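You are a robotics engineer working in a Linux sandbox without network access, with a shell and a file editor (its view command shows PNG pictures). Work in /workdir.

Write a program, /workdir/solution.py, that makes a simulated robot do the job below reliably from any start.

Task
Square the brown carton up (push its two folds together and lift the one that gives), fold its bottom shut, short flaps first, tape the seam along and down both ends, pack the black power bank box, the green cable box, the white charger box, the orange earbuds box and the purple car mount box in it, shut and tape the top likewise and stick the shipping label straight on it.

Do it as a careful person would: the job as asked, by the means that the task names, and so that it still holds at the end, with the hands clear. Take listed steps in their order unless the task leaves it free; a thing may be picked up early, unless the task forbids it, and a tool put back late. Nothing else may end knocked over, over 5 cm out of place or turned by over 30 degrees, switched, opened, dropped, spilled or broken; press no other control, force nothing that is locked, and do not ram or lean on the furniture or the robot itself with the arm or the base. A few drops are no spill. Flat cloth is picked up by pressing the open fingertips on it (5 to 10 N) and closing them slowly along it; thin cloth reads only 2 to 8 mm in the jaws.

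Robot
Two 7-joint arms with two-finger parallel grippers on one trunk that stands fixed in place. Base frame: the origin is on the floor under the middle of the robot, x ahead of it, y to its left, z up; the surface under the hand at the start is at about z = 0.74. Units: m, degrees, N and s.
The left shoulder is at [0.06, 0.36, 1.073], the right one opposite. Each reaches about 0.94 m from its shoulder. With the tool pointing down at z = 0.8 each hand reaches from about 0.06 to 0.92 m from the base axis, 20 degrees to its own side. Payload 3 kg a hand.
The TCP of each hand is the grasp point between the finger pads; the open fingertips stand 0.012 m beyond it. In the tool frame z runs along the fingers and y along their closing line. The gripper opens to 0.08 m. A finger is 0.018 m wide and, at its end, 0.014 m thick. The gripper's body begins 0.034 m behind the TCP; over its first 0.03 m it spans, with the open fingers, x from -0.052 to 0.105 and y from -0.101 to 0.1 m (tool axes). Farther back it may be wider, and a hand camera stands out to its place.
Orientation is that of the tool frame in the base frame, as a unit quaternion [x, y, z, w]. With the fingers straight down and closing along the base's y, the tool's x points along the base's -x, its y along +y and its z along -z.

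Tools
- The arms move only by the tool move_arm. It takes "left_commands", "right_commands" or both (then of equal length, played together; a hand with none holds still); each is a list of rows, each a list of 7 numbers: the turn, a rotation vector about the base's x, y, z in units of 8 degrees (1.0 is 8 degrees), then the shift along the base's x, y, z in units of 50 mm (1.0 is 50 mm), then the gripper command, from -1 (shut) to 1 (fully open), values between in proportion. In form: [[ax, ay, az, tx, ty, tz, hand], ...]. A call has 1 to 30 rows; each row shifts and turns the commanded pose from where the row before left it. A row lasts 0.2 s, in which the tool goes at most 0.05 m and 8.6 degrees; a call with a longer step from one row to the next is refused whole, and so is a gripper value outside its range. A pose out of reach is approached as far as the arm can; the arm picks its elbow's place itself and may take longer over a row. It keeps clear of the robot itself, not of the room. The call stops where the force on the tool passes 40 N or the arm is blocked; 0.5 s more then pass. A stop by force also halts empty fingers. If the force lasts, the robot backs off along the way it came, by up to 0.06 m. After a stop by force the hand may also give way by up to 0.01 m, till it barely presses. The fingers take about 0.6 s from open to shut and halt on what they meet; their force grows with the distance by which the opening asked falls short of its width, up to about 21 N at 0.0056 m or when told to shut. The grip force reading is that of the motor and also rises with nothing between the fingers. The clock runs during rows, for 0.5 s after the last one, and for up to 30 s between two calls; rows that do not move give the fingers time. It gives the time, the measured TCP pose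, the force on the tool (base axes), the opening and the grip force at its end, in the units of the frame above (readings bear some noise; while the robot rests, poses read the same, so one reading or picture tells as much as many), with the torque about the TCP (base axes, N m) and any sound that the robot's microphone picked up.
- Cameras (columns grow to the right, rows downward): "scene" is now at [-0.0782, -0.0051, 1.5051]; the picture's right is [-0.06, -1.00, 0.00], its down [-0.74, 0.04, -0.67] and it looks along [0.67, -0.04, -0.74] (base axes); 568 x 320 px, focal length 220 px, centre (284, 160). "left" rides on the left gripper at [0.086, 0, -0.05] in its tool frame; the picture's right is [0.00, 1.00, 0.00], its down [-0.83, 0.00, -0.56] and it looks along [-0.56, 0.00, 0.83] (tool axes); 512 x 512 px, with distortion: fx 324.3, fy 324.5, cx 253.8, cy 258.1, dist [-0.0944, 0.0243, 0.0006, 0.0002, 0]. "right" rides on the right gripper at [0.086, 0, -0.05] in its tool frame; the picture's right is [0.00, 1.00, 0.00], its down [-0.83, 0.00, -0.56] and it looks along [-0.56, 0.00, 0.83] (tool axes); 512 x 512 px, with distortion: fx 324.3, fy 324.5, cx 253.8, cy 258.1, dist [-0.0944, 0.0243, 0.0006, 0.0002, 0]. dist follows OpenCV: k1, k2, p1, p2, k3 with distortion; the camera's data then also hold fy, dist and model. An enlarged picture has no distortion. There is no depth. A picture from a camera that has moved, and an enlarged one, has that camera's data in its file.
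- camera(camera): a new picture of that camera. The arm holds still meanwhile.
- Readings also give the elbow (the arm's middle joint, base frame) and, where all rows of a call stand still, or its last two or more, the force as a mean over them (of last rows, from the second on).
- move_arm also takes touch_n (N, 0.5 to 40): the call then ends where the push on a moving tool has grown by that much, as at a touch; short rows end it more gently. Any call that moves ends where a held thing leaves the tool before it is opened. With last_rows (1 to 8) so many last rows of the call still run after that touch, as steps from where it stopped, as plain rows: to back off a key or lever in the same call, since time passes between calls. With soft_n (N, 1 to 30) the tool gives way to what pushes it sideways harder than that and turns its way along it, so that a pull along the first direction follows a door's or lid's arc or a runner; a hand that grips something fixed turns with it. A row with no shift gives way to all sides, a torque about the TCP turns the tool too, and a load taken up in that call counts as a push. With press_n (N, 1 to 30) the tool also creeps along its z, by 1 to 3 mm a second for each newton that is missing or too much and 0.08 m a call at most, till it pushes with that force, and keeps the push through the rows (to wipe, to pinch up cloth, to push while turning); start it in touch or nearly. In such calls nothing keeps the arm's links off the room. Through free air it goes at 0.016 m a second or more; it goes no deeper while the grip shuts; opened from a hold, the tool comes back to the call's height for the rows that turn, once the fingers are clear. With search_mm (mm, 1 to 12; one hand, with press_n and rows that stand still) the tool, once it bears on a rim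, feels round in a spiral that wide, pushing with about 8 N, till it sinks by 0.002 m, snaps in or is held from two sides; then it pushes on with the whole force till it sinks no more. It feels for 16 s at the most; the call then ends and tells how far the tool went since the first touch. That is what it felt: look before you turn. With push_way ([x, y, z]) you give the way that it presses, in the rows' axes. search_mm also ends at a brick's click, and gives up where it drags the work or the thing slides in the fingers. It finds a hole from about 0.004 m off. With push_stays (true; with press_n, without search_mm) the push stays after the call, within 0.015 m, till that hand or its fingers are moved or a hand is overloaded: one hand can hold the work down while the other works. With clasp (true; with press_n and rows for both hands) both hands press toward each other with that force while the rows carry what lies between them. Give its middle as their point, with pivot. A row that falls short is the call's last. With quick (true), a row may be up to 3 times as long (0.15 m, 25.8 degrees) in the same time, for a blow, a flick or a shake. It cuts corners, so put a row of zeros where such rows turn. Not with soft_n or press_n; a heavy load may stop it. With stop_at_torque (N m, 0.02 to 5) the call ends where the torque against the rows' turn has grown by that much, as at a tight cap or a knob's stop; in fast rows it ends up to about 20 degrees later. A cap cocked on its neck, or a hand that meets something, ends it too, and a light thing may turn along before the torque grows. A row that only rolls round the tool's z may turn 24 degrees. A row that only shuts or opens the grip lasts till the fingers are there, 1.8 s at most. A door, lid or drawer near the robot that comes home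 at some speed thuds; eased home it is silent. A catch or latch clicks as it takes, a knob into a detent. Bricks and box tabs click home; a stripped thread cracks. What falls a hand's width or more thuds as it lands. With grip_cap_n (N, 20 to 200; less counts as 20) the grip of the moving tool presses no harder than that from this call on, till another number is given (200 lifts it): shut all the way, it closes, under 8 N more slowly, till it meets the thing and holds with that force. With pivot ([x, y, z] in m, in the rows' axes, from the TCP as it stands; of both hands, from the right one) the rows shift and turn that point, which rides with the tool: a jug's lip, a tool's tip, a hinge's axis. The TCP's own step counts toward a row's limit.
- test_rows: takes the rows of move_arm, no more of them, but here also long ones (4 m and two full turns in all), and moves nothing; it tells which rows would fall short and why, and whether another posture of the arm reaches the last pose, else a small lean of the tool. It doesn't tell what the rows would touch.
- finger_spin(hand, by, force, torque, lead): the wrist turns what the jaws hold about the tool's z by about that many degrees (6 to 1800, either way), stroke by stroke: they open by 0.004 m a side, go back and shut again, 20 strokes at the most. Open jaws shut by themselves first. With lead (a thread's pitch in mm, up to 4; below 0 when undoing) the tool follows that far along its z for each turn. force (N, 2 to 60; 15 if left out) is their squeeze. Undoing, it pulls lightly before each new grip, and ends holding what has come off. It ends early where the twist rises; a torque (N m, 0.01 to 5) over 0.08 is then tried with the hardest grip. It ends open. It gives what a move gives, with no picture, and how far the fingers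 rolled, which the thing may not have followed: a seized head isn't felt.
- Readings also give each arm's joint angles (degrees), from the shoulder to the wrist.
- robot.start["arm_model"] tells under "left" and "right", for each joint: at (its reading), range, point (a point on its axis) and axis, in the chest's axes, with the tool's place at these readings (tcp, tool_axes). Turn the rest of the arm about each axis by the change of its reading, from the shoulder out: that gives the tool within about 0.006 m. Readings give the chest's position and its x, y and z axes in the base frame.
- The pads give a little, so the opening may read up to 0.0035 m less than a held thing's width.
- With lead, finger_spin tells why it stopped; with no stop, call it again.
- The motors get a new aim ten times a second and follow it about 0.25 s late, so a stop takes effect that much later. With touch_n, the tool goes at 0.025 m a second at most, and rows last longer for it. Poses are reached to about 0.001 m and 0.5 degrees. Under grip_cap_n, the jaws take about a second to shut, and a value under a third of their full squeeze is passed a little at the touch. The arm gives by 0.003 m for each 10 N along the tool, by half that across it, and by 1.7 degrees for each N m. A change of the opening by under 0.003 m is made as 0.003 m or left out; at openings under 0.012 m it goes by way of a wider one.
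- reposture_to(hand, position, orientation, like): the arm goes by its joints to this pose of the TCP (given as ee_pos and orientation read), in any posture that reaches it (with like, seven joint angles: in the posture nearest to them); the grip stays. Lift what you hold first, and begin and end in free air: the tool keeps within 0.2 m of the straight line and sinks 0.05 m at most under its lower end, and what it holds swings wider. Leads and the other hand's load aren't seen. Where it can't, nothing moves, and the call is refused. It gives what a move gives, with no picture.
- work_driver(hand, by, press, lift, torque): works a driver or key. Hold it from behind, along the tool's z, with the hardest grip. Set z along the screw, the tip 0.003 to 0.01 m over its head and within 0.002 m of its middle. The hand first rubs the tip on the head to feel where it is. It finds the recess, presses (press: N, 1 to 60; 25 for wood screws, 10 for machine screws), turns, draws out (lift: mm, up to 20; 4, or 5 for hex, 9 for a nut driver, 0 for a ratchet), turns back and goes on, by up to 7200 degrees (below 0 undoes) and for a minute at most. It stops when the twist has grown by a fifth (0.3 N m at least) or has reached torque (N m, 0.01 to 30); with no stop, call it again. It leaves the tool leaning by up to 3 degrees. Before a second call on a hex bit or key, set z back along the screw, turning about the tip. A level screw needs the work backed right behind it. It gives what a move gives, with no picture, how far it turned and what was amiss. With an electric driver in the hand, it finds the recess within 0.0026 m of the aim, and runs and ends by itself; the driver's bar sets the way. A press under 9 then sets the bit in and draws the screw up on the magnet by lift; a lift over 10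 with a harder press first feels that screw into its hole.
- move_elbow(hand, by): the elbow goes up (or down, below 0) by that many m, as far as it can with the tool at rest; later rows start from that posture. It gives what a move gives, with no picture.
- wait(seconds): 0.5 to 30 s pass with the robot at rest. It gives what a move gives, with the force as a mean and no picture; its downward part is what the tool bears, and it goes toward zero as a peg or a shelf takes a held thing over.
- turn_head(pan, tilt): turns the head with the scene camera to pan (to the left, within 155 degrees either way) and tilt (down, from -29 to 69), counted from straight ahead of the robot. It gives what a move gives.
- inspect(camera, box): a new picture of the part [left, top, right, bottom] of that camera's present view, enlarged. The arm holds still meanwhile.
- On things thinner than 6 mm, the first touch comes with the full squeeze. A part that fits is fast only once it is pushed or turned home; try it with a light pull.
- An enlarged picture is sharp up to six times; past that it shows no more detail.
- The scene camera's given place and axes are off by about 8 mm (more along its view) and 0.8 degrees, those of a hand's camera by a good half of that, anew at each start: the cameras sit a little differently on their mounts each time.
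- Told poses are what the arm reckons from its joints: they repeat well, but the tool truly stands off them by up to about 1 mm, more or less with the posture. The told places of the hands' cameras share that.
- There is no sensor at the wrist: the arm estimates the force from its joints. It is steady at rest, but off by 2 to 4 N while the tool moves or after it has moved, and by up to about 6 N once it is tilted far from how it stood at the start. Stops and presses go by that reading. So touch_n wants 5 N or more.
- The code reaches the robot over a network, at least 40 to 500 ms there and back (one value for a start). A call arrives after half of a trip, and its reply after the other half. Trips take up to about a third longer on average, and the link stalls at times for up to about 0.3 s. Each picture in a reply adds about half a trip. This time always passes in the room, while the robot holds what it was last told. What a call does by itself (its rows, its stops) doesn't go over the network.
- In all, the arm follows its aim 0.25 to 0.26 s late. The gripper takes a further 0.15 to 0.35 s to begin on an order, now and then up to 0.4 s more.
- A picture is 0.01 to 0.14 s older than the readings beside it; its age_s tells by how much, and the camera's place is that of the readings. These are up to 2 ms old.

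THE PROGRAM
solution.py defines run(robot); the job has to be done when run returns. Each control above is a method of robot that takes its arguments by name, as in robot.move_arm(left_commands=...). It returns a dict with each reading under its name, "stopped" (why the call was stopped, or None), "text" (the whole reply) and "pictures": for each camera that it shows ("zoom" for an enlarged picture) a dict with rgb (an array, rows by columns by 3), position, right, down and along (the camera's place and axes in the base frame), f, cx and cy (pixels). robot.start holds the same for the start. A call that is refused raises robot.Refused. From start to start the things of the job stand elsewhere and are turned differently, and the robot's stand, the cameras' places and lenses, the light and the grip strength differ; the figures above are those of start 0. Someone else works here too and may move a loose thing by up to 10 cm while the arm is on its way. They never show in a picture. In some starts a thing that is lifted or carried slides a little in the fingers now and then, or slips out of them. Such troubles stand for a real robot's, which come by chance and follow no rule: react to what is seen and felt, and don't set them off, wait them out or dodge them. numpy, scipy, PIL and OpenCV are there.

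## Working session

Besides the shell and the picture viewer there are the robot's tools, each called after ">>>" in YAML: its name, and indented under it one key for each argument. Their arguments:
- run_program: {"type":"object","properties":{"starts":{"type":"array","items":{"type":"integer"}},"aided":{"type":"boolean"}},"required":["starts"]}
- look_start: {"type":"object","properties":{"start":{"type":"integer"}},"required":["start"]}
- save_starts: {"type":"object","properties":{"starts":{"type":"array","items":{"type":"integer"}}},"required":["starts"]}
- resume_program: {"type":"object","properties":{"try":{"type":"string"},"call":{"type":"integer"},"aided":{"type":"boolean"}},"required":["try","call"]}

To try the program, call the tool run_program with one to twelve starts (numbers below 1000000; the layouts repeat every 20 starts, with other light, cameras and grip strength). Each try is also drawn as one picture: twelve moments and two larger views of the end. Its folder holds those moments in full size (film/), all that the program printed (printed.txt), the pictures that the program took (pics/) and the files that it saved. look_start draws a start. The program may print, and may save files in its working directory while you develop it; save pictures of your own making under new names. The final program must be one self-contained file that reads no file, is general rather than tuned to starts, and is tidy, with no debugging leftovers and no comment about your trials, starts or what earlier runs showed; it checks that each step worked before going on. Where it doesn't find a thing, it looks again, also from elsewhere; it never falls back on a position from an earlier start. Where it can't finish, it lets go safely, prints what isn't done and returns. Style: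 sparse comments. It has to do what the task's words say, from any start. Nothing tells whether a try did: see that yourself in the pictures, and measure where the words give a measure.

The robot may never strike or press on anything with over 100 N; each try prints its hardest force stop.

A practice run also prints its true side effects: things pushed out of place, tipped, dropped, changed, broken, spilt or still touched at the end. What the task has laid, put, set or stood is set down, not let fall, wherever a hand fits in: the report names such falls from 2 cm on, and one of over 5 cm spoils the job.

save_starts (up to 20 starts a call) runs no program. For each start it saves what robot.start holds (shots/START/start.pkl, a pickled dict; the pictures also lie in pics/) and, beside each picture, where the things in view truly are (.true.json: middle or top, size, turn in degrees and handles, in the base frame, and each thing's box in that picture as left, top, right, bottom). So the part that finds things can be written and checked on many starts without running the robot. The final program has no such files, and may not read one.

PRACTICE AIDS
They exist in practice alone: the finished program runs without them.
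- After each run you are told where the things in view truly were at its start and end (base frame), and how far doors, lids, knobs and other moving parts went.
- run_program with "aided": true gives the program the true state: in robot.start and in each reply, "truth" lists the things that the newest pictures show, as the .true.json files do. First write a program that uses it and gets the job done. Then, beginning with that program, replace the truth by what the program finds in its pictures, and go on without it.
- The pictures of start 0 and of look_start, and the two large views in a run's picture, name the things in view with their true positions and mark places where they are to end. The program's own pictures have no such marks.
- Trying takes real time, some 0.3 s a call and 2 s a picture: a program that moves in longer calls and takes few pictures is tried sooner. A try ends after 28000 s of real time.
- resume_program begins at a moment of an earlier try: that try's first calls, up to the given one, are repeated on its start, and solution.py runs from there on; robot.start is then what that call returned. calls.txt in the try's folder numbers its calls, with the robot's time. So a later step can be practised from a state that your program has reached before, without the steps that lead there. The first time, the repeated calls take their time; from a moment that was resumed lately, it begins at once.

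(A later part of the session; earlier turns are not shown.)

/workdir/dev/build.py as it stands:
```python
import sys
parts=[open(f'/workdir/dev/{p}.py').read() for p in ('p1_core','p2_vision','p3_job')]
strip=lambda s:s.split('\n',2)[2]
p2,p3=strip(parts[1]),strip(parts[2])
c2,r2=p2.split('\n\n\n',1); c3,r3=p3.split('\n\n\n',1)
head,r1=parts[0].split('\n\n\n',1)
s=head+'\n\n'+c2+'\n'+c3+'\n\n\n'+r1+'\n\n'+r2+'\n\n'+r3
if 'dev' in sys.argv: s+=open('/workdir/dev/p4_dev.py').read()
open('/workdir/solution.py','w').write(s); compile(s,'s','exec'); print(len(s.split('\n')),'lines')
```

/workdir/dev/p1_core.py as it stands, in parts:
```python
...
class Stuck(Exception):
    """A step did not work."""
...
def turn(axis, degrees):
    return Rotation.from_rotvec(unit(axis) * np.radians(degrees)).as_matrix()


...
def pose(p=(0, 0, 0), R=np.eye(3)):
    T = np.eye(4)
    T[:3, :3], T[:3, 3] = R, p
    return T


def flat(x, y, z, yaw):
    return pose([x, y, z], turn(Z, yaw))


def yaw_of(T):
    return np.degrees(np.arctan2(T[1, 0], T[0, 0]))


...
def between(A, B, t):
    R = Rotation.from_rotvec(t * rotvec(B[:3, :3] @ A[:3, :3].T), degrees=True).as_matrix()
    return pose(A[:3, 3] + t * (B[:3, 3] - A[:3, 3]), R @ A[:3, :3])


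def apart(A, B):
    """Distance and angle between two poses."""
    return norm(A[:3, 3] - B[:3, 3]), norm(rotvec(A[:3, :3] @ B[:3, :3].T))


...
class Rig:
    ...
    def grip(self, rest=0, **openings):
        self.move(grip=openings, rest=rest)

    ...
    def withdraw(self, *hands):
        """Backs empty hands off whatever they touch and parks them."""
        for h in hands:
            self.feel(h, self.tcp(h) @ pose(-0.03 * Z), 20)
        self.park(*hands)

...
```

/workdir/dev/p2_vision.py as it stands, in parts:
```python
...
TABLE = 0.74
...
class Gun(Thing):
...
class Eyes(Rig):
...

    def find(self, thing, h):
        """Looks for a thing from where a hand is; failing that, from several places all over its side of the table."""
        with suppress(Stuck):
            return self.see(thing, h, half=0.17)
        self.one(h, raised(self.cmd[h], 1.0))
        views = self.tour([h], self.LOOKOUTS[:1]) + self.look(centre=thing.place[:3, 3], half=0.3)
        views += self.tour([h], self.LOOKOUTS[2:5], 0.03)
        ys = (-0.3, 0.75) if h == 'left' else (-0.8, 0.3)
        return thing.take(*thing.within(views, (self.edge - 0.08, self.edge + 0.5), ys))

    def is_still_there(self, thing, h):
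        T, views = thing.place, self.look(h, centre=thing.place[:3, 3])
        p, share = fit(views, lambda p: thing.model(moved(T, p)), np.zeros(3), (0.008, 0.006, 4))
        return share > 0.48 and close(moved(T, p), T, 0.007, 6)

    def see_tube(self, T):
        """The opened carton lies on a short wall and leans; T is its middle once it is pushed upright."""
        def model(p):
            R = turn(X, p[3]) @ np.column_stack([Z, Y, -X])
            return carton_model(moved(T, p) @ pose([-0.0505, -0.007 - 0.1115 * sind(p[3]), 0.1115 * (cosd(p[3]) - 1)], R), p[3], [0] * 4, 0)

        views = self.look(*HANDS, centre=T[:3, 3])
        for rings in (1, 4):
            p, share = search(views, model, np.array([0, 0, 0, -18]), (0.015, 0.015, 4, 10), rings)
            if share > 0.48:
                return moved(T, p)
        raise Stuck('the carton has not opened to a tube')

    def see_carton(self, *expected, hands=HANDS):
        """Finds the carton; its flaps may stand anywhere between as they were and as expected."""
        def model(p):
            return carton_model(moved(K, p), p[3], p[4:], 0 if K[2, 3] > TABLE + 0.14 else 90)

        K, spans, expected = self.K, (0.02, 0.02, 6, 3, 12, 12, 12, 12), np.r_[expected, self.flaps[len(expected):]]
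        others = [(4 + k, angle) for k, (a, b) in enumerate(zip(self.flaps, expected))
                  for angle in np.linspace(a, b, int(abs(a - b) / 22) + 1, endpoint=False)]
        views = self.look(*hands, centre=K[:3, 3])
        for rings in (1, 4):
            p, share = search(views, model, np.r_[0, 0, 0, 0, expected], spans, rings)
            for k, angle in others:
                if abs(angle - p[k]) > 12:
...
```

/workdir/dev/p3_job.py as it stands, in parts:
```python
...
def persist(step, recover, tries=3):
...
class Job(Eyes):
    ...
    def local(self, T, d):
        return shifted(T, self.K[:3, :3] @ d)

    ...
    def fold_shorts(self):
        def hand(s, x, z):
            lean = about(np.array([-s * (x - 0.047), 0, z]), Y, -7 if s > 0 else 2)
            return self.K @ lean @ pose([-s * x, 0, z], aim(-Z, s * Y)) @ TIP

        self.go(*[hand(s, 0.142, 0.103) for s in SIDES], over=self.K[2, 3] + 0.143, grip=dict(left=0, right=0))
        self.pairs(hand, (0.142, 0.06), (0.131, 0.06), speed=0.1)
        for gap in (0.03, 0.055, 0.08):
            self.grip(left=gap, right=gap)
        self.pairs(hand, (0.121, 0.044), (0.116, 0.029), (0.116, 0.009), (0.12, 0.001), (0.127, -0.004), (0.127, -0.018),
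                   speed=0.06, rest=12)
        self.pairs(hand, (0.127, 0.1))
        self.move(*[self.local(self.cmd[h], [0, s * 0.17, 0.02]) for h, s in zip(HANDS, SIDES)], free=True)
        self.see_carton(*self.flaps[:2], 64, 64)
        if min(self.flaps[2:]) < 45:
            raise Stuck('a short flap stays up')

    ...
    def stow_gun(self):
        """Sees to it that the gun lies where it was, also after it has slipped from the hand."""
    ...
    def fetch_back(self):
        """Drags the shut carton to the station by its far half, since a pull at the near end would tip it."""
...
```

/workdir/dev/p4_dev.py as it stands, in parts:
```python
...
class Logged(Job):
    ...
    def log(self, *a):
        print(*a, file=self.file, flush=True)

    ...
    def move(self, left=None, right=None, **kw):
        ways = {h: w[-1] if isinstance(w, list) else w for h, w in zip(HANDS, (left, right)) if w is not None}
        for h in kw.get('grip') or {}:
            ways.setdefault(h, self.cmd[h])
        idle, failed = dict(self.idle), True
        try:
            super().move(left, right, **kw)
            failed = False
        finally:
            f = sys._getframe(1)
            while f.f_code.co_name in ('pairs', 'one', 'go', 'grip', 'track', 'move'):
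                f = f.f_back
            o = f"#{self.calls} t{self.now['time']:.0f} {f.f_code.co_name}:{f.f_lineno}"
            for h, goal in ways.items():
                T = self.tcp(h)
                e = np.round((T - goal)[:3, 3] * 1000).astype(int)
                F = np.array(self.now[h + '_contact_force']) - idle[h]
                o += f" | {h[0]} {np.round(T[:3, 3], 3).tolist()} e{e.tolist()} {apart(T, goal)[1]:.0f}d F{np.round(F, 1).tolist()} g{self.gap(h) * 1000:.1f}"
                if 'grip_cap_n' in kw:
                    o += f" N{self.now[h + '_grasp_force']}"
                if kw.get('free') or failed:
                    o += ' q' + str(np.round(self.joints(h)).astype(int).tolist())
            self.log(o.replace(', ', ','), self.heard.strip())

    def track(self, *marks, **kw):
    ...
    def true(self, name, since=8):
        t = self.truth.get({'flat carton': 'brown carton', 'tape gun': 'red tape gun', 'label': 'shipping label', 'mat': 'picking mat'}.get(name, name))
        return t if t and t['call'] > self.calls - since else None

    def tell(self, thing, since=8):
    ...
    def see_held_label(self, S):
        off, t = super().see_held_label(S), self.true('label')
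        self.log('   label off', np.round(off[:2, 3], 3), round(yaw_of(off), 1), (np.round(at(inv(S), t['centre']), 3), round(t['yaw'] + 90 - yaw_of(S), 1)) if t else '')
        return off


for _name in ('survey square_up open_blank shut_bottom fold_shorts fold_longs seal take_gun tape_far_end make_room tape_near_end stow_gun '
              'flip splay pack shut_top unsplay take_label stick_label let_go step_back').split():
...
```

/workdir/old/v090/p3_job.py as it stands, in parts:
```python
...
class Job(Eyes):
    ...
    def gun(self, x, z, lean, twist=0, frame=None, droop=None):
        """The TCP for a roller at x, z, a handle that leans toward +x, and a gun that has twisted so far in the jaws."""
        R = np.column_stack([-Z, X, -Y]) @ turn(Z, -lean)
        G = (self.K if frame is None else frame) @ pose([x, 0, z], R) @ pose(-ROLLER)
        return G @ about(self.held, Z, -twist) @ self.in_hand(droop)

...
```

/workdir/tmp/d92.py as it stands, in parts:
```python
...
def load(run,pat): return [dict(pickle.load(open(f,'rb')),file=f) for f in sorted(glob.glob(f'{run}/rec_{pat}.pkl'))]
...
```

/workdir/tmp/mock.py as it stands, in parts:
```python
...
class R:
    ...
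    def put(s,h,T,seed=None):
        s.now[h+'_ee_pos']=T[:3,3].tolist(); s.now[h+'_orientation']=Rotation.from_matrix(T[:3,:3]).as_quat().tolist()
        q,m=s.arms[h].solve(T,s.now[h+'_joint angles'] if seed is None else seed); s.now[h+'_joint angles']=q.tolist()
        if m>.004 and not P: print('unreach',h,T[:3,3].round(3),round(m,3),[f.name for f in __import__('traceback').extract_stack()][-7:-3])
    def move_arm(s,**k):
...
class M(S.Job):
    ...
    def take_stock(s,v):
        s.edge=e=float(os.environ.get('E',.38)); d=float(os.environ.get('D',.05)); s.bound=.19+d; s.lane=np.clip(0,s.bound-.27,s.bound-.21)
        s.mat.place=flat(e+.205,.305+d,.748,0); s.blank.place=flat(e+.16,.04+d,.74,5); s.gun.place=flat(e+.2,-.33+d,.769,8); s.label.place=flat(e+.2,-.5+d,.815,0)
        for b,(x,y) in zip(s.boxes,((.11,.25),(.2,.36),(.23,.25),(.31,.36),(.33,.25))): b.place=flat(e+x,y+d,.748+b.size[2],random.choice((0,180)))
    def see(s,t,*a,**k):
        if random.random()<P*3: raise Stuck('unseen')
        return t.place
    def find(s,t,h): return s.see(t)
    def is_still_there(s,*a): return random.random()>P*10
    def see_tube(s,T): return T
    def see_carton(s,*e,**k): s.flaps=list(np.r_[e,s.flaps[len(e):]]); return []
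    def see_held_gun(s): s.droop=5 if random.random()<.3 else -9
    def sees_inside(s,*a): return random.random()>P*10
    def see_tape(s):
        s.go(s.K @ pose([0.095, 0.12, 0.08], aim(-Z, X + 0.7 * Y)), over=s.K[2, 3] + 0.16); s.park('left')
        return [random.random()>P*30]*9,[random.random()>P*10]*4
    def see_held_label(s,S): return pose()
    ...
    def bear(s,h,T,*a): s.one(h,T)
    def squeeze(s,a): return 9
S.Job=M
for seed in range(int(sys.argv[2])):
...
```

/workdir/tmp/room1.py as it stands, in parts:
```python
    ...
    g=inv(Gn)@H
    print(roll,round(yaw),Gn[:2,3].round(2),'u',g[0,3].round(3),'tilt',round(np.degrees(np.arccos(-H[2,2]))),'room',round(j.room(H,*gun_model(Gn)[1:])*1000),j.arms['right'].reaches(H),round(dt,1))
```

```bash
cd /workdir; sed -i 's/np.arccos(-H\[2,2\])/np.arccos(min(1,-H[2,2]))/' tmp/room1.py; python3 tmp/room1.py | sed -n '16,200p' | cut -c1-100 | awk '{printf "%s | ", $0; if(NR%2==0) print ""}'
python3 - <<'EOF'
p='/workdir/tmp/mock.py'; s=open(p).read()
s=s.replace("s.gun.place=flat(e+.2,-.33+d,.769,8);","s.home=s.gun.place=flat(e+.2,-.33+d,.769,8);")
s=s.replace("return [random.random()>P*30]*9,[random.random()>P*10]*4","return random.random()>P*30,[random.random()>P*40]*4")
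s=s.replace("    def find(s,t,h): return s.see(t)","""    def find(s,t,h):
        if t is s.gun and random.random()<P*20:
            roll,pitch,hh=random.choice(Gun.RESTS); t.place=flat(s.home[0,3]+.03,s.home[1,3]+.04,TABLE+hh,random.uniform(-60,60))@pose(R=turn(Y,-pitch)@turn(X,roll))@pose([.06,.0165,0])
        elif t is s.gun and s.gun.place[2,2]<.999: t.place=s.home
        return s.see(t)""")
s=s.replace("    def squeeze(s,a): return 9","    def squeeze(s,a): return 9\n    def load(s,h): return np.array([0,0,10 if random.random()>.3 else 0])")
open(p,'w').write(s)
EOF
python3 dev/build.py; python3 tmp/mock.py 0 1; E=.48 D=.1 python3 tmp/mock.py 0 1;  E=.28 D=0 python3 tmp/mock.py 0 1; python3 tmp/mock.py 0.01 12 | cut -c1-150 | sort | uniq -c | sort -rn | head -40
```

```text
random falls | 0 49 [ 0.53 -0.28] u -0.033 tilt 13 room -6 True 0.0 | 
-90 157 [ 0.56 -0.31] u -0.045 tilt 24 room 9 True 0.2 | -90 -135 [ 0.54 -0.28] u -0.045 tilt 21 room 19 True 0.2 | 
180 173 [ 0.53 -0.22] u -0.045 tilt 0 room 11 True 0.2 | 90 68 [ 0.55 -0.27] u -0.045 tilt 27 room 4 True 0.2 | 
-90 80 [ 0.56 -0.23] u -0.045 tilt 21 room 19 True 0.2 | -90 140 [ 0.45 -0.21] u -0.045 tilt 21 room 19 True 0.2 | 
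0 -150 [ 0.57 -0.26] u -0.045 tilt 0 room 9 True 0.3 | -90 107 [ 0.48 -0.27] u -0.07 tilt 4 room 5 True 0.2 | 
0 -34 [ 0.55 -0.34] u -0.033 tilt 13 room -6 True 0.0 | 180 29 [ 0.57 -0.22] u -0.045 tilt 0 room 10 True 0.2 | 
-90 -142 [ 0.53 -0.24] u -0.045 tilt 21 room 10 True 0.2 | 90 162 [ 0.49 -0.21] u -0.045 tilt 27 room 11 True 0.2 | 
180 156 [ 0.43 -0.19] u -0.045 tilt 0 room 6 True 0.2 | 180 116 [ 0.53 -0.24] u -0.045 tilt 0 room 11 True 0.2 | 
90 109 [ 0.62 -0.25] u -0.095 tilt 21 room -3 True 0.2 | 0 -165 [ 0.54 -0.28] u -0.033 tilt 13 room -6 True 0.1 | 
180 -170 [ 0.53 -0.33] u -0.045 tilt 0 room 8 True 0.2 | 180 22 [ 0.56 -0.29] u -0.045 tilt 0 room 11 True 0.2 | 
90 140 [ 0.45 -0.28] u -0.045 tilt 27 room 11 True 0.2 | -90 -76 [ 0.58 -0.31] u -0.045 tilt 24 room 13 True 0.4 | 
90 165 [ 0.47 -0.24] u -0.045 tilt 27 room 11 True 0.2 | 90 -176 [ 0.47 -0.33] u -0.045 tilt 27 room 10 True 0.2 | 
-90 55 [ 0.54 -0.18] u -0.045 tilt 21 room 19 True 0.2 | 0 160 [ 0.41 -0.2 ] u -0.07 tilt 23 room 4 True 0.2 | 
180 -159 [ 0.47 -0.28] u -0.045 tilt 0 room 11 True 0.2 | -90 -69 [ 0.52 -0.26] u -0.045 tilt 21 room 17 True 0.2 | 
0 137 [ 0.5  -0.26] u -0.033 tilt 13 room -6 True 0.0 | 180 178 [ 0.45 -0.29] u -0.045 tilt 0 room 11 True 0.2 | 
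0 130 [ 0.45 -0.28] u -0.033 tilt 13 room -6 True 0.0 | -90 28 [ 0.54 -0.23] u -0.045 tilt 21 room 19 True 0.2 | 
0 8 [ 0.52 -0.17] u -0.12 tilt 23 room 4 True 0.2 | 180 26 [ 0.51 -0.21] u -0.045 tilt 20 room 10 True 0.2 | 
90 172 [ 0.51 -0.28] u -0.045 tilt 27 room 11 True 0.2 | 180 -154 [ 0.49 -0.24] u -0.045 tilt 0 room 11 True 0.2 | 
-90 81 [ 0.48 -0.22] u -0.045 tilt 21 room 19 True 0.2 | 180 96 [ 0.64 -0.26] u -0.045 tilt 12 room 4 True 0.2 | 
90 -154 [ 0.41 -0.23] u -0.07 tilt 14 room -3 True 0.2 | -90 48 [ 0.59 -0.27] u -0.045 tilt 21 room 19 True 0.2 | 
90 -147 [ 0.52 -0.34] u -0.045 tilt 27 room 11 True 0.2 | 0 -114 [ 0.63 -0.28] u -0.045 tilt 12 room 5 True 0.2 | 
-90 121 [ 0.49 -0.24] u -0.045 tilt 21 room 19 True 0.2 | 0 178 [ 0.55 -0.28] u -0.033 tilt 13 room -6 True 0.0 | 
90 75 [ 0.62 -0.16] u -0.045 tilt 27 room 11 True 0.2 | 0 -50 [ 0.58 -0.29] u -0.033 tilt 13 room -6 True 0.0 | 
180 -139 [ 0.48 -0.36] u -0.045 tilt 0 room 4 True 0.2 | 90 88 [ 0.62 -0.26] u -0.045 tilt 27 room 4 True 0.2 | 
-90 73 [ 0.63 -0.13] u -0.045 tilt 21 room 14 True 0.2 | 180 171 [ 0.5 -0.2] u -0.045 tilt 0 room 11 True 0.2 | 
-90 73 [ 0.53 -0.17] u -0.045 tilt 21 room 19 True 0.2 | 0 25 [ 0.51 -0.24] u -0.033 tilt 13 room -6 True 0.0 | 
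180 -153 [ 0.48 -0.28] u -0.045 tilt 0 room 11 True 0.2 | -90 156 [ 0.53 -0.19] u -0.045 tilt 21 room 19 True 0.2 | 
0 143 [ 0.51 -0.31] u -0.033 tilt 13 room -6 True 0.0 | 180 76 [ 0.59 -0.16] u -0.045 tilt 0 room 11 True 0.2 | 
-90 -54 [ 0.52 -0.33] u -0.045 tilt 21 room 19 True 0.2 | 0 71 [ 0.52 -0.25] u -0.033 tilt 13 room -6 True 0.0 | 
180 63 [ 0.56 -0.24] u -0.045 tilt 0 room 11 True 0.2 | 90 160 [ 0.44 -0.24] u -0.045 tilt 27 room 11 True 0.2 | 
-90 -171 [ 0.42 -0.21] u -0.12 tilt 21 room 4 True 0.2 | 0 104 [ 0.53 -0.25] u -0.033 tilt 13 room -6 True 0.0 | 
180 21 [ 0.51 -0.23] u -0.045 tilt 0 room 11 True 0.2 | 90 78 [ 0.59 -0.19] u -0.045 tilt 27 room 11 True 0.2 | 
-90 -153 [ 0.44 -0.28] u -0.045 tilt 21 room 19 True 0.2 | 180 -125 [ 0.52 -0.27] u -0.045 tilt 20 room 10 True 0.3 | 
90 -131 [ 0.48 -0.27] u -0.045 tilt 27 room 7 True 0.2 | -90 144 [ 0.47 -0.27] u -0.045 tilt 21 room 19 True 0.2 | 
1563 lines
The carton is packed, taped and labelled.
0 339
The carton is packed, taped and labelled.
0 339
unreach left [0.288 0.17  0.969] 0.032 ['shut_top', 'persist', 'fold_shorts', 'move']
unreach left [0.288 0.17  0.969] 0.032 ['shut_top', 'persist', 'fold_shorts', 'move']
The carton is packed, taped and labelled.
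0 338
     21 Trying again: mock
     13 Packing was cut short: mock
     10 Taping was cut short: mock
      5 Trying again: unseen
      4 The carton is packed, taped and labelled.
      4 Stopped: mock. Not done: sticking the label on.
      2 Stopped: the tape does not lie all along the seam. Not done: taping its top, sticking the label on.
      2 Packing was cut short: unseen
      1 Stopped: mock. Not done: turning it upright, packing the black power bank box, packing the green cable box, packing the white charger box, packing the
      1 Stopped: mock. Not done: taping its top, sticking the label on.
      1 Packing was cut short: the green cable box has left the hand
      1 9 404
      1 8 376
      1 7 512
      1 6 591
      1 5 506
      1 4 383
      1 3 112
      1 2 457
      1 11 307
      1 10 529
      1 1 360
      1 0 553
```

```bash
cd /workdir; sed -i "s/print('unreach',h,T\[:3,3\].round(3),round(m,3),/print('unreach',h,T[:3,3].round(3),round(m,3),q.round(),s.arms[h].posture(T).round(),s.arms[h].reaches(T),/" tmp/mock.py; E=.28 D=0 python3 tmp/mock.py 0 1; E=.29 D=0.02 python3 tmp/mock.py 0 1; python3 - <<'EOF'
import pickle,numpy as np
s=pickle.load(open('/workdir/shots/0/start.pkl','rb')); print(s['arm_model']['left']['range'])
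EOF
for r in runs/092_*; do echo $r $(grep "   stock 0" $r/log.txt); done; grep -h "fold_shorts:.*q\[" runs/092_start110/log.txt runs/092_start107/log.txt | cut -c1-220
```

```text
unreach left [0.288 0.17  0.969] 0.032 [ 22. -45.  25. 171.  20.  44. -73.] [ 22. -45.  25. 171.  20.  44. -73.] False ['shut_top', 'persist', 'fold_shorts', 'move']
unreach left [0.288 0.17  0.969] 0.032 [ 22. -45.  25. 171.  20.  44. -73.] [ 22. -45.  25. 171.  20.  44. -73.] False ['shut_top', 'persist', 'fold_shorts', 'move']
The carton is packed, taped and labelled.
0 338
unreach left [0.298 0.19  0.969] 0.042 [ 19. -47.  24. 171.  20.  45. -77.] [ 19. -47.  24. 171.  20.  45. -77.] False ['shut_top', 'persist', 'fold_shorts', 'move']
unreach left [0.298 0.19  0.969] 0.042 [ 19. -47.  24. 171.  20.  45. -77.] [ 19. -47.  24. 171.  20.  45. -77.] False ['shut_top', 'persist', 'fold_shorts', 'move']
The carton is packed, taped and labelled.
0 338
[[-164.0, 164.0], [-99.0, 99.0], [-164.0, 164.0], [6.0, 174.0], [-164.0, 164.0], [-33.0, 179.0], [-209.0, 119.0]]
runs/092_start102 stock 0.42758019211415316 0.2897205115400471
runs/092_start103 stock 0.3804279615052268 0.13321162839387243
runs/092_start104 stock 0.4807860233326804 0.2895326546449102
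runs/092_start106 stock 0.4775642238914894 0.29392769673207786
runs/092_start107 stock 0.4278767614926818 0.19995383713091863
runs/092_start109 stock 0.3802237960897075 0.33516201952746616
runs/092_start110 stock 0.33215572150449824 0.183020222119177
runs/092_start111 stock 0.42839121193765034 0.24131894743582577
runs/092_start115 stock 0.42939527935657124 0.34118252659669784
runs/092_start116 stock 0.27913083095175883 0.18948595865086248
runs/092_start118 stock 0.47932215333614714 0.19039878081540285
runs/092_start119 stock 0.2250961646726319 0.18824492252704098
#55 t103 fold_shorts:1026 | l [0.311,-0.003,1.026] e[0,-1,0] 0d F[-0.5,-1.5,-2.0] g0.0 q[39,-18,18,146,0,47,-44] | r [0.591,-0.051,1.029] e[-1,0,-1] 0d F[0.6,0.4,-2.5] g0.0 q[34,14,-4,106,3,62,-52] 
#62 t116 fold_shorts:1033 | l [0.355,0.164,1.043] e[0,1,0] 0d F[-0.7,-0.3,-0.1] g79.9 q[32,-37,3,159,-1,51,-65] | r [0.548,-0.215,1.048] e[0,1,1] 0d F[-2.3,0.9,-0.5] g79.9 q[27,-4,-11,127,0,59,-64] 
#315 t540 fold_shorts:1026 | l [0.297,0.003,0.952] e[0,0,0] 0d F[0.4,1.7,1.2] g0.0 q[23,-14,36,152,5,34,-47] | r [0.576,-0.054,0.956] e[0,0,0] 0d F[0.0,0.7,0.9] g0.0 q[0,20,32,113,-12,52,-40] 
#322 t553 fold_shorts:1033 | l [0.345,0.166,0.969] e[0,0,0] 0d F[-0.4,-0.5,0.4] g79.6 q[19,-32,19,167,12,37,-75] | r [0.528,-0.218,0.974] e[0,-1,1] 0d F[0.5,0.6,0.4] g79.9 q[-14,-2,30,136,2,48,-64] 
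#57 t107 fold_shorts:1026 | l [0.406,0.016,1.026] e[-1,0,0] 0d F[0.0,-0.7,0.5] g0.0 q[17,-11,28,138,1,46,-55] | r [0.687,-0.034,1.031] e[0,0,0] 0d F[4.2,0.2,2.6] g0.0 q[21,32,8,79,-3,71,-51] 
#64 t120 fold_shorts:1033 | l [0.451,0.18,1.044] e[0,0,0] 0d F[-0.7,-0.4,-0.1] g79.7 q[12,-22,13,148,5,48,-79] | r [0.643,-0.199,1.047] e[0,0,0] 0d F[0.5,-0.2,0.3] g79.7 q[12,12,3,106,0,64,-64] 
#317 t542 fold_shorts:1026 | l [0.396,0.016,0.952] e[0,0,0] 0d F[-1.2,-0.2,1.0] g0.0 q[2,-4,45,144,-2,34,-52] | r [0.677,-0.037,0.956] e[1,1,0] 0d F[1.6,0.0,0.8] g0.0 q[11,35,21,88,-12,61,-45] 
#324 t555 fold_shorts:1033 | l [0.443,0.18,0.969] e[0,0,0] 0d F[0.2,0.3,-0.6] g79.7 q[-3,-18,30,154,12,35,-84] | r [0.629,-0.203,0.973] e[0,-1,0] 0d F[-1.0,-0.6,-0.4] g79.7 q[-3,15,20,114,-5,53,-60] 
```

```bash
cd /workdir; grep -h "fold_shorts:.*q\[" runs/092_start116/log.txt | cut -c1-220; python3 - <<'EOF'
import re,glob
for f in sorted(glob.glob('/workdir/runs/092_start1*/log.txt')):
    worst={}
    for l in open(f):
        m=re.match(r'#(\d+) t\d+ (\w+:\d+)',l)
        if not m: continue
        for h,q in re.findall(r'\| ([lr]) [^|]*?q\[([^\]]*)\]',l):
            q=list(map(int,q.split(',')))
            if q[3]>=165 or q[3]<45 or q[6]>112 or q[6]<-200 or q[5]<-20: worst[m.group(2)+h]=q
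    print(f[-11:-8],worst)
EOF
```

```text
#56 t114 fold_shorts:1026 | l [0.255,0.003,1.026] e[-1,-1,0] 0d F[-1.3,-0.3,-0.3] g0.0 q[45,-25,18,151,3,48,-40] | r [0.536,-0.044,1.03] e[-1,1,0] 0d F[1.2,1.3,-0.3] g0.0 q[37,7,-4,115,2,59,-48] 
#63 t127 fold_shorts:1033 | l [0.3,0.168,1.043] e[0,-1,0] 0d F[0.4,-0.8,-0.1] g80.0 q[38,-48,3,166,-2,56,-59] | r [0.493,-0.21,1.048] e[0,0,1] 0d F[1.0,-0.3,0.4] g80.0 q[32,-13,-13,136,-2,58,-59] 
#323 t588 fold_shorts:1026 | l [0.244,0.004,0.953] e[-1,0,1] 0d F[0.9,0.3,-1.3] g0.0 q[25,-21,42,157,14,35,-46] | r [0.525,-0.048,0.956] e[0,0,-1] 0d F[0.7,-1.7,0.0] g0.0 q[-5,14,40,122,-10,49,-39] 
#330 t601 fold_shorts:1033 | l [0.291,0.169,0.969] e[0,0,0] 0d F[-0.6,1.3,1.1] g79.9 q[25,-44,22,174,16,43,-71] | r [0.48,-0.212,0.973] e[0,0,0] 0d F[-0.8,0.6,0.8] g80.0 q[-13,-10,32,144,9,47,-67] 
102 {'fetch:1312l': [-22, 3, 13, 139, 20, 12, -208]}
103 {}
104 {}
106 {}
107 {}
109 {'carry:1103r': [1, 84, 23, 27, 88, 69, 105]}
110 {'fold_shorts:1033l': [19, -32, 19, 167, 12, 37, -75]}
111 {}
115 {'fetch:1312l': [-69, 8, 54, 136, 10, 14, -208]}
116 {'fold_shorts:1033l': [25, -44, 22, 174, 16, 43, -71]}
118 {}
119 {'open_blank:969r': [52, 14, -23, 167, 1, 3, -62], 'open_blank:981l': [21, -34, 7, 165, 6, 49, -67], 'open_blank:981r': [50, -17, -20, 166, 78, 30, -130], 'fold_shorts:1033l': [45, -59, 3, 171, -2, 62, -52], 'fold_longs:1072r': [59, -48, -53, 168, 24, 26, -90]}
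```

```bash
cd /workdir; python3 - <<'EOF'
p='dev/p3_job.py'; s=open(p).read()
a="self.local(self.cmd[h], [0, s * 0.17, 0.02])"
assert a in s
s=s.replace(a,"self.local(self.cmd[h], [s * 0.06, s * 0.17, 0.02])")
open(p,'w').write(s)
p='dev/p4_dev.py'; s=open(p).read()
s=s.replace("""            self.log(o.replace(', ', ','), self.heard.strip())
""","""            if self.stage == 'open_blank' and self.true('brown carton left wall', 2):
                o += f" tube {self.true('brown carton left wall', 2).get('now')}"
            self.log(o.replace(', ', ','), self.heard.strip())
""")
s=s.replace("""for _name in ('survey square_up""","""    def find(self, thing, h):
        try:
            return super().find(thing, h)
        finally:
            if thing is self.gun:
                t = self.true('tape gun')
                self.log('   gun', np.round(thing.place[:3, 3], 3).tolist(), round(yaw_of(thing.place)), 'roll', Gun.roll(thing.place), round(getattr(thing, 'score', 0), 2),
                         t and (t['centre'], t['handles'], t['tilt']))

    def carry(self, goal):
        self.carries = getattr(self, 'carries', 0) + 1
        n, t = getattr(self, 'drop', (0, 0))
        kind = 'back' if sys._getframe(1).f_code.co_name == 'return_gun' else 'stand' if self.carries == 1 else 'far'
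        if kind != n:
            return super().carry(goal)
        self.drop = (0, 0)
        super().carry(between(self.cmd['right'], goal, t))
        self.log('   !! DRILL drop', n, t)
        self.grip(right=0.06, rest=6)
        self.grip(right=0, rest=2)
        raise Stuck('drill')

    def drill(self):
        rng = np.random.default_rng(int(self.edge * 1e7) % 100000)
        self.see_carton()
        self.fetch_back()
        for kind in rng.permutation(['stand', 'far', 'back'])[:2]:
            self.carries, self.drop = 0, (kind, float(rng.choice([0.4, 0.7, 1] if kind != 'back' else [0, 0.3, 0.6])))
            with suppress(Stuck):
                persist(self.take_gun, self.start_over, 4)
            self.stow_gun()
            self.log('   drill end', self.tell(self.gun, 12), apart(self.gun.place, self.home))
        self.withdraw('left')

    def steps(self):
        return super().steps() + [('drill', self.drill)] * DRILL


DRILL = 1
for _name in ('drill right_gun fetch_back start_over survey square_up""")
s=s.replace("return off\n\n\n    def find","return off\n\n    def find")
open(p,'w').write(s)
EOF
python3 dev/build.py; E=.28 D=0 python3 tmp/mock.py 0 1; python3 dev/build.py dev; sed -n '/def see_held_label(self, S):/,$p' dev/p4_dev.py | head -20; cp dev/p2_vision.py old/p2_093.py; cp dev/p3_job.py old/p3_093.py
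```

```text
1563 lines
The carton is packed, taped and labelled.
0 338
1802 lines
    def see_held_label(self, S):
        off, t = super().see_held_label(S), self.true('label')
        self.log('   label off', np.round(off[:2, 3], 3), round(yaw_of(off), 1), (np.round(at(inv(S), t['centre']), 3), round(t['yaw'] + 90 - yaw_of(S), 1)) if t else '')
        return off

    def find(self, thing, h):
        try:
            return super().find(thing, h)
        finally:
            if thing is self.gun:
                t = self.true('tape gun')
                self.log('   gun', np.round(thing.place[:3, 3], 3).tolist(), round(yaw_of(thing.place)), 'roll', Gun.roll(thing.place), round(getattr(thing, 'score', 0), 2),
                         t and (t['centre'], t['handles'], t['tilt']))

    def carry(self, goal):
        self.carries = getattr(self, 'carries', 0) + 1
        n, t = getattr(self, 'drop', (0, 0))
        kind = 'back' if sys._getframe(1).f_code.co_name == 'return_gun' else 'stand' if self.carries == 1 else 'far'
        if kind != n:
            return super().carry(goal)
```

>>> run_program:
  starts: [120,121,125,128,132,133,134,137,104,126,138,139]
  aided: true

```text
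start 120: the program crashed; ended at 886 s after 483 calls; force stops 0; side effects: none; picture: runs/093_start120/film.png
truly, at the start (base frame, m): brown carton middle [0.542, 0.046, 0.742], turned -91.0 degrees; black power bank box middle [0.491, 0.25, 0.762], turned -92.0 degrees; brown carton inside top [0.497, 0.046, 0.818], turned -91.0 degrees; green cable box middle [0.576, 0.361, 0.76], turned -92.0 degrees; white charger box middle [0.609, 0.251, 0.765], turned -90.0 degrees; orange earbuds box middle [0.691, 0.361, 0.763], turned -90.0 degrees; purple car mount box middle [0.706, 0.251, 0.765], turned -88.0 degrees; shipping label middle [0.578, -0.502, 0.815], turned -92.0 degrees; brown carton back top flap middle [0.627, -0.106, 0.751], turned to 0.0 degrees (shut 90.0, open 0.0); leaflet middle [0.89, -0.035, 0.873], turned -90.0 degrees; picking mat middle [0.591, 0.306, 0.744], turned -90.0 degrees; brown carton back wall middle [0.538, -0.104, 0.751], turned to 178.0 degrees (shut 90.0, open 0.0); brown carton front top flap middle [0.63, 0.044, 0.742], turned to 0.0 degrees (shut 90.0, open 0.0); red tape gun middle [0.6, -0.319, 0.769], turned 11.0 degrees; brown carton left top flap middle [0.627, 0.079, 0.748], turned to 0.0 degrees (shut 90.0, open 0.0); brown carton back bottom flap middle [0.45, -0.103, 0.751], turned to 0.0 degrees (shut 90.0, open 0.0)
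truly, at the end (base frame, m): brown carton middle [0.62, 0.141, 0.792], turned -3.0 degrees; shipping label middle [0.608, 0.029, 0.845], turned -93.0 degrees; label feeder middle [0.604, -0.503, 0.777], turned -92.0 degrees; red tape gun middle [0.607, -0.326, 0.769], turned 14.0 degrees; picking mat middle [0.591, 0.306, 0.744], turned -90.0 degrees; brown carton left top flap middle [0.544, 0.069, 0.839], turned to 89.7 degrees (shut 90.0, open 0.0); brown carton front top flap middle [0.618, 0.103, 0.843], turned to 90.0 degrees (shut 90.0, open 0.0)
truly, parts that move: brown carton back top flap turns from 90 (shut) to 0 (open) degrees: 0 at the start, -68.1 to 90.3 on the way, 89.8 at the end; brown carton back wall turns from 90 (shut) to 0 (open) degrees: 178 at the start, 45 to 178 on the way, 91.2 at the end; brown carton front top flap turns from 90 (shut) to 0 (open) degrees: 0 at the start, -68.1 to 90.3 on the way, 90 at the end; brown carton left top flap turns from 90 (shut) to 0 (open) degrees: 0 at the start, -0.5 to 135.4 on the way, 89.7 at the end; brown carton back bottom flap turns from 90 (shut) to 0 (open) degrees: 0 at the start, 0 to 90.3 on the way, 90 at the end; brown carton right top flap turns from 90 (shut) to 0 (open) degrees: -0 at the start, -0 to 108 on the way, 89.7 at the end; brown carton right wall turns from 90 (shut) to 0 (open) degrees: 2 at the start, 2 to 135 on the way, 88.8 at the end; brown carton right bottom flap turns from 90 (shut) to 0 (open) degrees: -0 at the start, -0 to 127.1 on the way, 89.7 at the end
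Traceback (most recent call last):
  File "solution.py", line 1556, in run
    steps[0][1]()
    ~~~~~~~~~~~^^
  File "solution.py", line 1576, in method
    return getattr(super(Logged, self), name)(*a, **k)
           ~~~~~~~^^^^^^^^^^^^^^^^^^^^^^^^^^^
AttributeError: 'super' object has no attribute 'drill'

start 121: the program crashed; ended at 858 s after 499 calls; force stops 0; side effects: none; picture: runs/093_start121/film.png
truly, at the start (base frame, m): brown carton middle [0.556, 0.015, 0.742], turned -108.0 degrees; black power bank box middle [0.421, 0.267, 0.762], turned -99.0 degrees; brown carton inside top [0.513, 0.029, 0.818], turned -108.0 degrees; green cable box middle [0.518, 0.366, 0.76], turned -99.0 degrees; white charger box middle [0.538, 0.253, 0.765], turned -97.0 degrees; orange earbuds box middle [0.633, 0.352, 0.763], turned -97.0 degrees; purple car mount box middle [0.635, 0.241, 0.765], turned -95.0 degrees; shipping label middle [0.554, -0.502, 0.815], turned -86.0 degrees; brown carton back top flap middle [0.595, -0.155, 0.751], turned to 0.0 degrees (shut 90.0, open 0.0); leaflet middle [0.84, -0.035, 0.873], turned -90.0 degrees; brown carton front top flap middle [0.64, -0.012, 0.742], turned to 0.0 degrees (shut 90.0, open 0.0); brown carton back wall middle [0.51, -0.128, 0.751], turned to 178.0 degrees (shut 90.0, open 0.0); picking mat middle [0.527, 0.31, 0.744], turned -97.0 degrees; brown carton left top flap middle [0.647, 0.023, 0.748], turned to 0.0 degrees (shut 90.0, open 0.0); brown carton left wall middle [0.566, 0.049, 0.748], turned to 2.0 degrees (shut 90.0, open 0.0); red tape gun middle [0.53, -0.335, 0.769], turned 10.0 degrees
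truly, at the end (base frame, m): brown carton middle [0.607, 0.143, 0.792], turned -1.0 degrees; shipping label middle [0.6, 0.031, 0.845], turned -91.0 degrees; red tape gun middle [0.532, -0.342, 0.769], turned 6.0 degrees; picking mat middle [0.527, 0.31, 0.744], turned -97.0 degrees; label feeder middle [0.58, -0.499, 0.777], turned -86.0 degrees; brown carton front top flap middle [0.606, 0.104, 0.843], turned to 90.0 degrees (shut 90.0, open 0.0); brown carton left top flap middle [0.533, 0.068, 0.839], turned to 89.7 degrees (shut 90.0, open 0.0)
truly, parts that move: brown carton back top flap turns from 90 (shut) to 0 (open) degrees: 0 at the start, -68.8 to 90.3 on the way, 89.9 at the end; brown carton front top flap turns from 90 (shut) to 0 (open) degrees: 0 at the start, -68.6 to 90.3 on the way, 90 at the end; brown carton back wall turns from 90 (shut) to 0 (open) degrees: 178 at the start, 45 to 178 on the way, 90.9 at the end; brown carton left top flap turns from 90 (shut) to 0 (open) degrees: 0 at the start, -1.4 to 125.1 on the way, 89.7 at the end; brown carton left wall turns from 90 (shut) to 0 (open) degrees: 2 at the start, 2 to 135 on the way, 89.1 at the end; brown carton right top flap turns from 90 (shut) to 0 (open) degrees: -0 at the start, -0 to 114.3 on the way, 89.7 at the end; brown carton right wall turns from 90 (shut) to 0 (open) degrees: 2 at the start, 2 to 135 on the way, 89.1 at the end; brown carton right bottom flap turns from 90 (shut) to 0 (open) degrees: -0 at the start, -0 to 123.5 on the way, 89.7 at the end
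Traceback (most recent call last):
  File "solution.py", line 1556, in run
    steps[0][1]()
    ~~~~~~~~~~~^^
  File "solution.py", line 1576, in method
    return getattr(super(Logged, self), name)(*a, **k)
           ~~~~~~~^^^^^^^^^^^^^^^^^^^^^^^^^^^
AttributeError: 'super' object has no attribute 'drill'

start 125: the program crashed; ended at 1031 s after 490 calls; force stops 0; side effects: none; picture: runs/093_start125/film.png
truly, at the start (base frame, m): brown carton middle [0.476, 0.013, 0.742], turned -89.0 degrees; black power bank box middle [0.438, 0.255, 0.762], turned -96.0 degrees; brown carton inside top [0.432, 0.012, 0.818], turned -89.0 degrees; green cable box middle [0.531, 0.358, 0.76], turned -96.0 degrees; white charger box middle [0.556, 0.246, 0.765], turned -94.0 degrees; orange earbuds box middle [0.646, 0.35, 0.763], turned -94.0 degrees; purple car mount box middle [0.653, 0.239, 0.765], turned -92.0 degrees; shipping label middle [0.508, -0.497, 0.815], turned -89.0 degrees; leaflet middle [0.84, -0.035, 0.873], turned -90.0 degrees; brown carton back top flap middle [0.568, -0.135, 0.751], turned to 0.0 degrees (shut 90.0, open 0.0); red tape gun middle [0.523, -0.318, 0.769], turned 6.0 degrees; brown carton back wall middle [0.48, -0.137, 0.751], turned to 178.0 degrees (shut 90.0, open 0.0); picking mat middle [0.542, 0.303, 0.744], turned -94.0 degrees; brown carton front top flap middle [0.565, 0.015, 0.742], turned to 0.0 degrees (shut 90.0, open 0.0); brown carton left top flap middle [0.561, 0.05, 0.748], turned to 0.0 degrees (shut 90.0, open 0.0); brown carton back bottom flap middle [0.391, -0.139, 0.751], turned to 0.0 degrees (shut 90.0, open 0.0)
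truly, at the end (base frame, m): brown carton middle [0.607, 0.144, 0.792], turned 0.0 degrees; shipping label middle [0.601, 0.032, 0.845], turned -90.0 degrees; red tape gun middle [0.526, -0.329, 0.769], turned 2.0 degrees; label feeder middle [0.534, -0.496, 0.777], turned -89.0 degrees; picking mat middle [0.542, 0.303, 0.744], turned -94.0 degrees; brown carton front top flap middle [0.607, 0.106, 0.843], turned to 90.0 degrees (shut 90.0, open 0.0); brown carton left top flap middle [0.533, 0.068, 0.839], turned to 89.7 degrees (shut 90.0, open 0.0)
truly, parts that move: brown carton back top flap turns from 90 (shut) to 0 (open) degrees: 0 at the start, -68.1 to 90.3 on the way, 89.9 at the end; brown carton back wall turns from 90 (shut) to 0 (open) degrees: 178 at the start, 45 to 178 on the way, 90.6 at the end; brown carton front top flap turns from 90 (shut) to 0 (open) degrees: 0 at the start, -68 to 90.3 on the way, 90 at the end; brown carton left top flap turns from 90 (shut) to 0 (open) degrees: 0 at the start, -1.5 to 117.1 on the way, 89.7 at the end; brown carton back bottom flap turns from 90 (shut) to 0 (open) degrees: 0 at the start, 0 to 90.3 on the way, 90 at the end; brown carton right wall turns from 90 (shut) to 0 (open) degrees: 2 at the start, 2 to 135 on the way, 89.4 at the end; brown carton right bottom flap turns from 90 (shut) to 0 (open) degrees: -0 at the start, -0 to 120.6 on the way, 89.7 at the end; brown carton right top flap turns from 90 (shut) to 0 (open) degrees: -0 at the start, -0 to 116.1 on the way, 89.7 at the end
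Traceback (most recent call last):
  File "solution.py", line 1556, in run
    steps[0][1]()
    ~~~~~~~~~~~^^
  File "solution.py", line 1576, in method
    return getattr(super(Logged, self), name)(*a, **k)
           ~~~~~~~^^^^^^^^^^^^^^^^^^^^^^^^^^^
AttributeError: 'super' object has no attribute 'drill'

start 128: the program crashed; ended at 1093 s after 522 calls; force stops 0; side effects: none; picture: runs/093_start128/film.png
truly, at the start (base frame, m): brown carton middle [0.516, 0.012, 0.742], turned -88.0 degrees; black power bank box middle [0.475, 0.264, 0.762], turned -99.0 degrees; brown carton inside top [0.471, 0.011, 0.818], turned -88.0 degrees; green cable box middle [0.573, 0.362, 0.76], turned -99.0 degrees; white charger box middle [0.592, 0.249, 0.765], turned -97.0 degrees; orange earbuds box middle [0.687, 0.347, 0.763], turned -97.0 degrees; purple car mount box middle [0.688, 0.236, 0.765], turned -95.0 degrees; shipping label middle [0.574, -0.495, 0.815], turned -90.0 degrees; brown carton back top flap middle [0.61, -0.134, 0.751], turned to 0.0 degrees (shut 90.0, open 0.0); brown carton back wall middle [0.521, -0.137, 0.751], turned to 178.0 degrees (shut 90.0, open 0.0); red tape gun middle [0.593, -0.332, 0.769], turned 11.0 degrees; brown carton back bottom flap middle [0.433, -0.141, 0.751], turned to 0.0 degrees (shut 90.0, open 0.0); picking mat middle [0.581, 0.306, 0.744], turned -97.0 degrees; brown carton front top flap middle [0.605, 0.016, 0.742], turned to 0.0 degrees (shut 90.0, open 0.0); brown carton left top flap middle [0.599, 0.051, 0.748], turned to 0.0 degrees (shut 90.0, open 0.0); leaflet middle [0.89, -0.035, 0.873], turned -90.0 degrees
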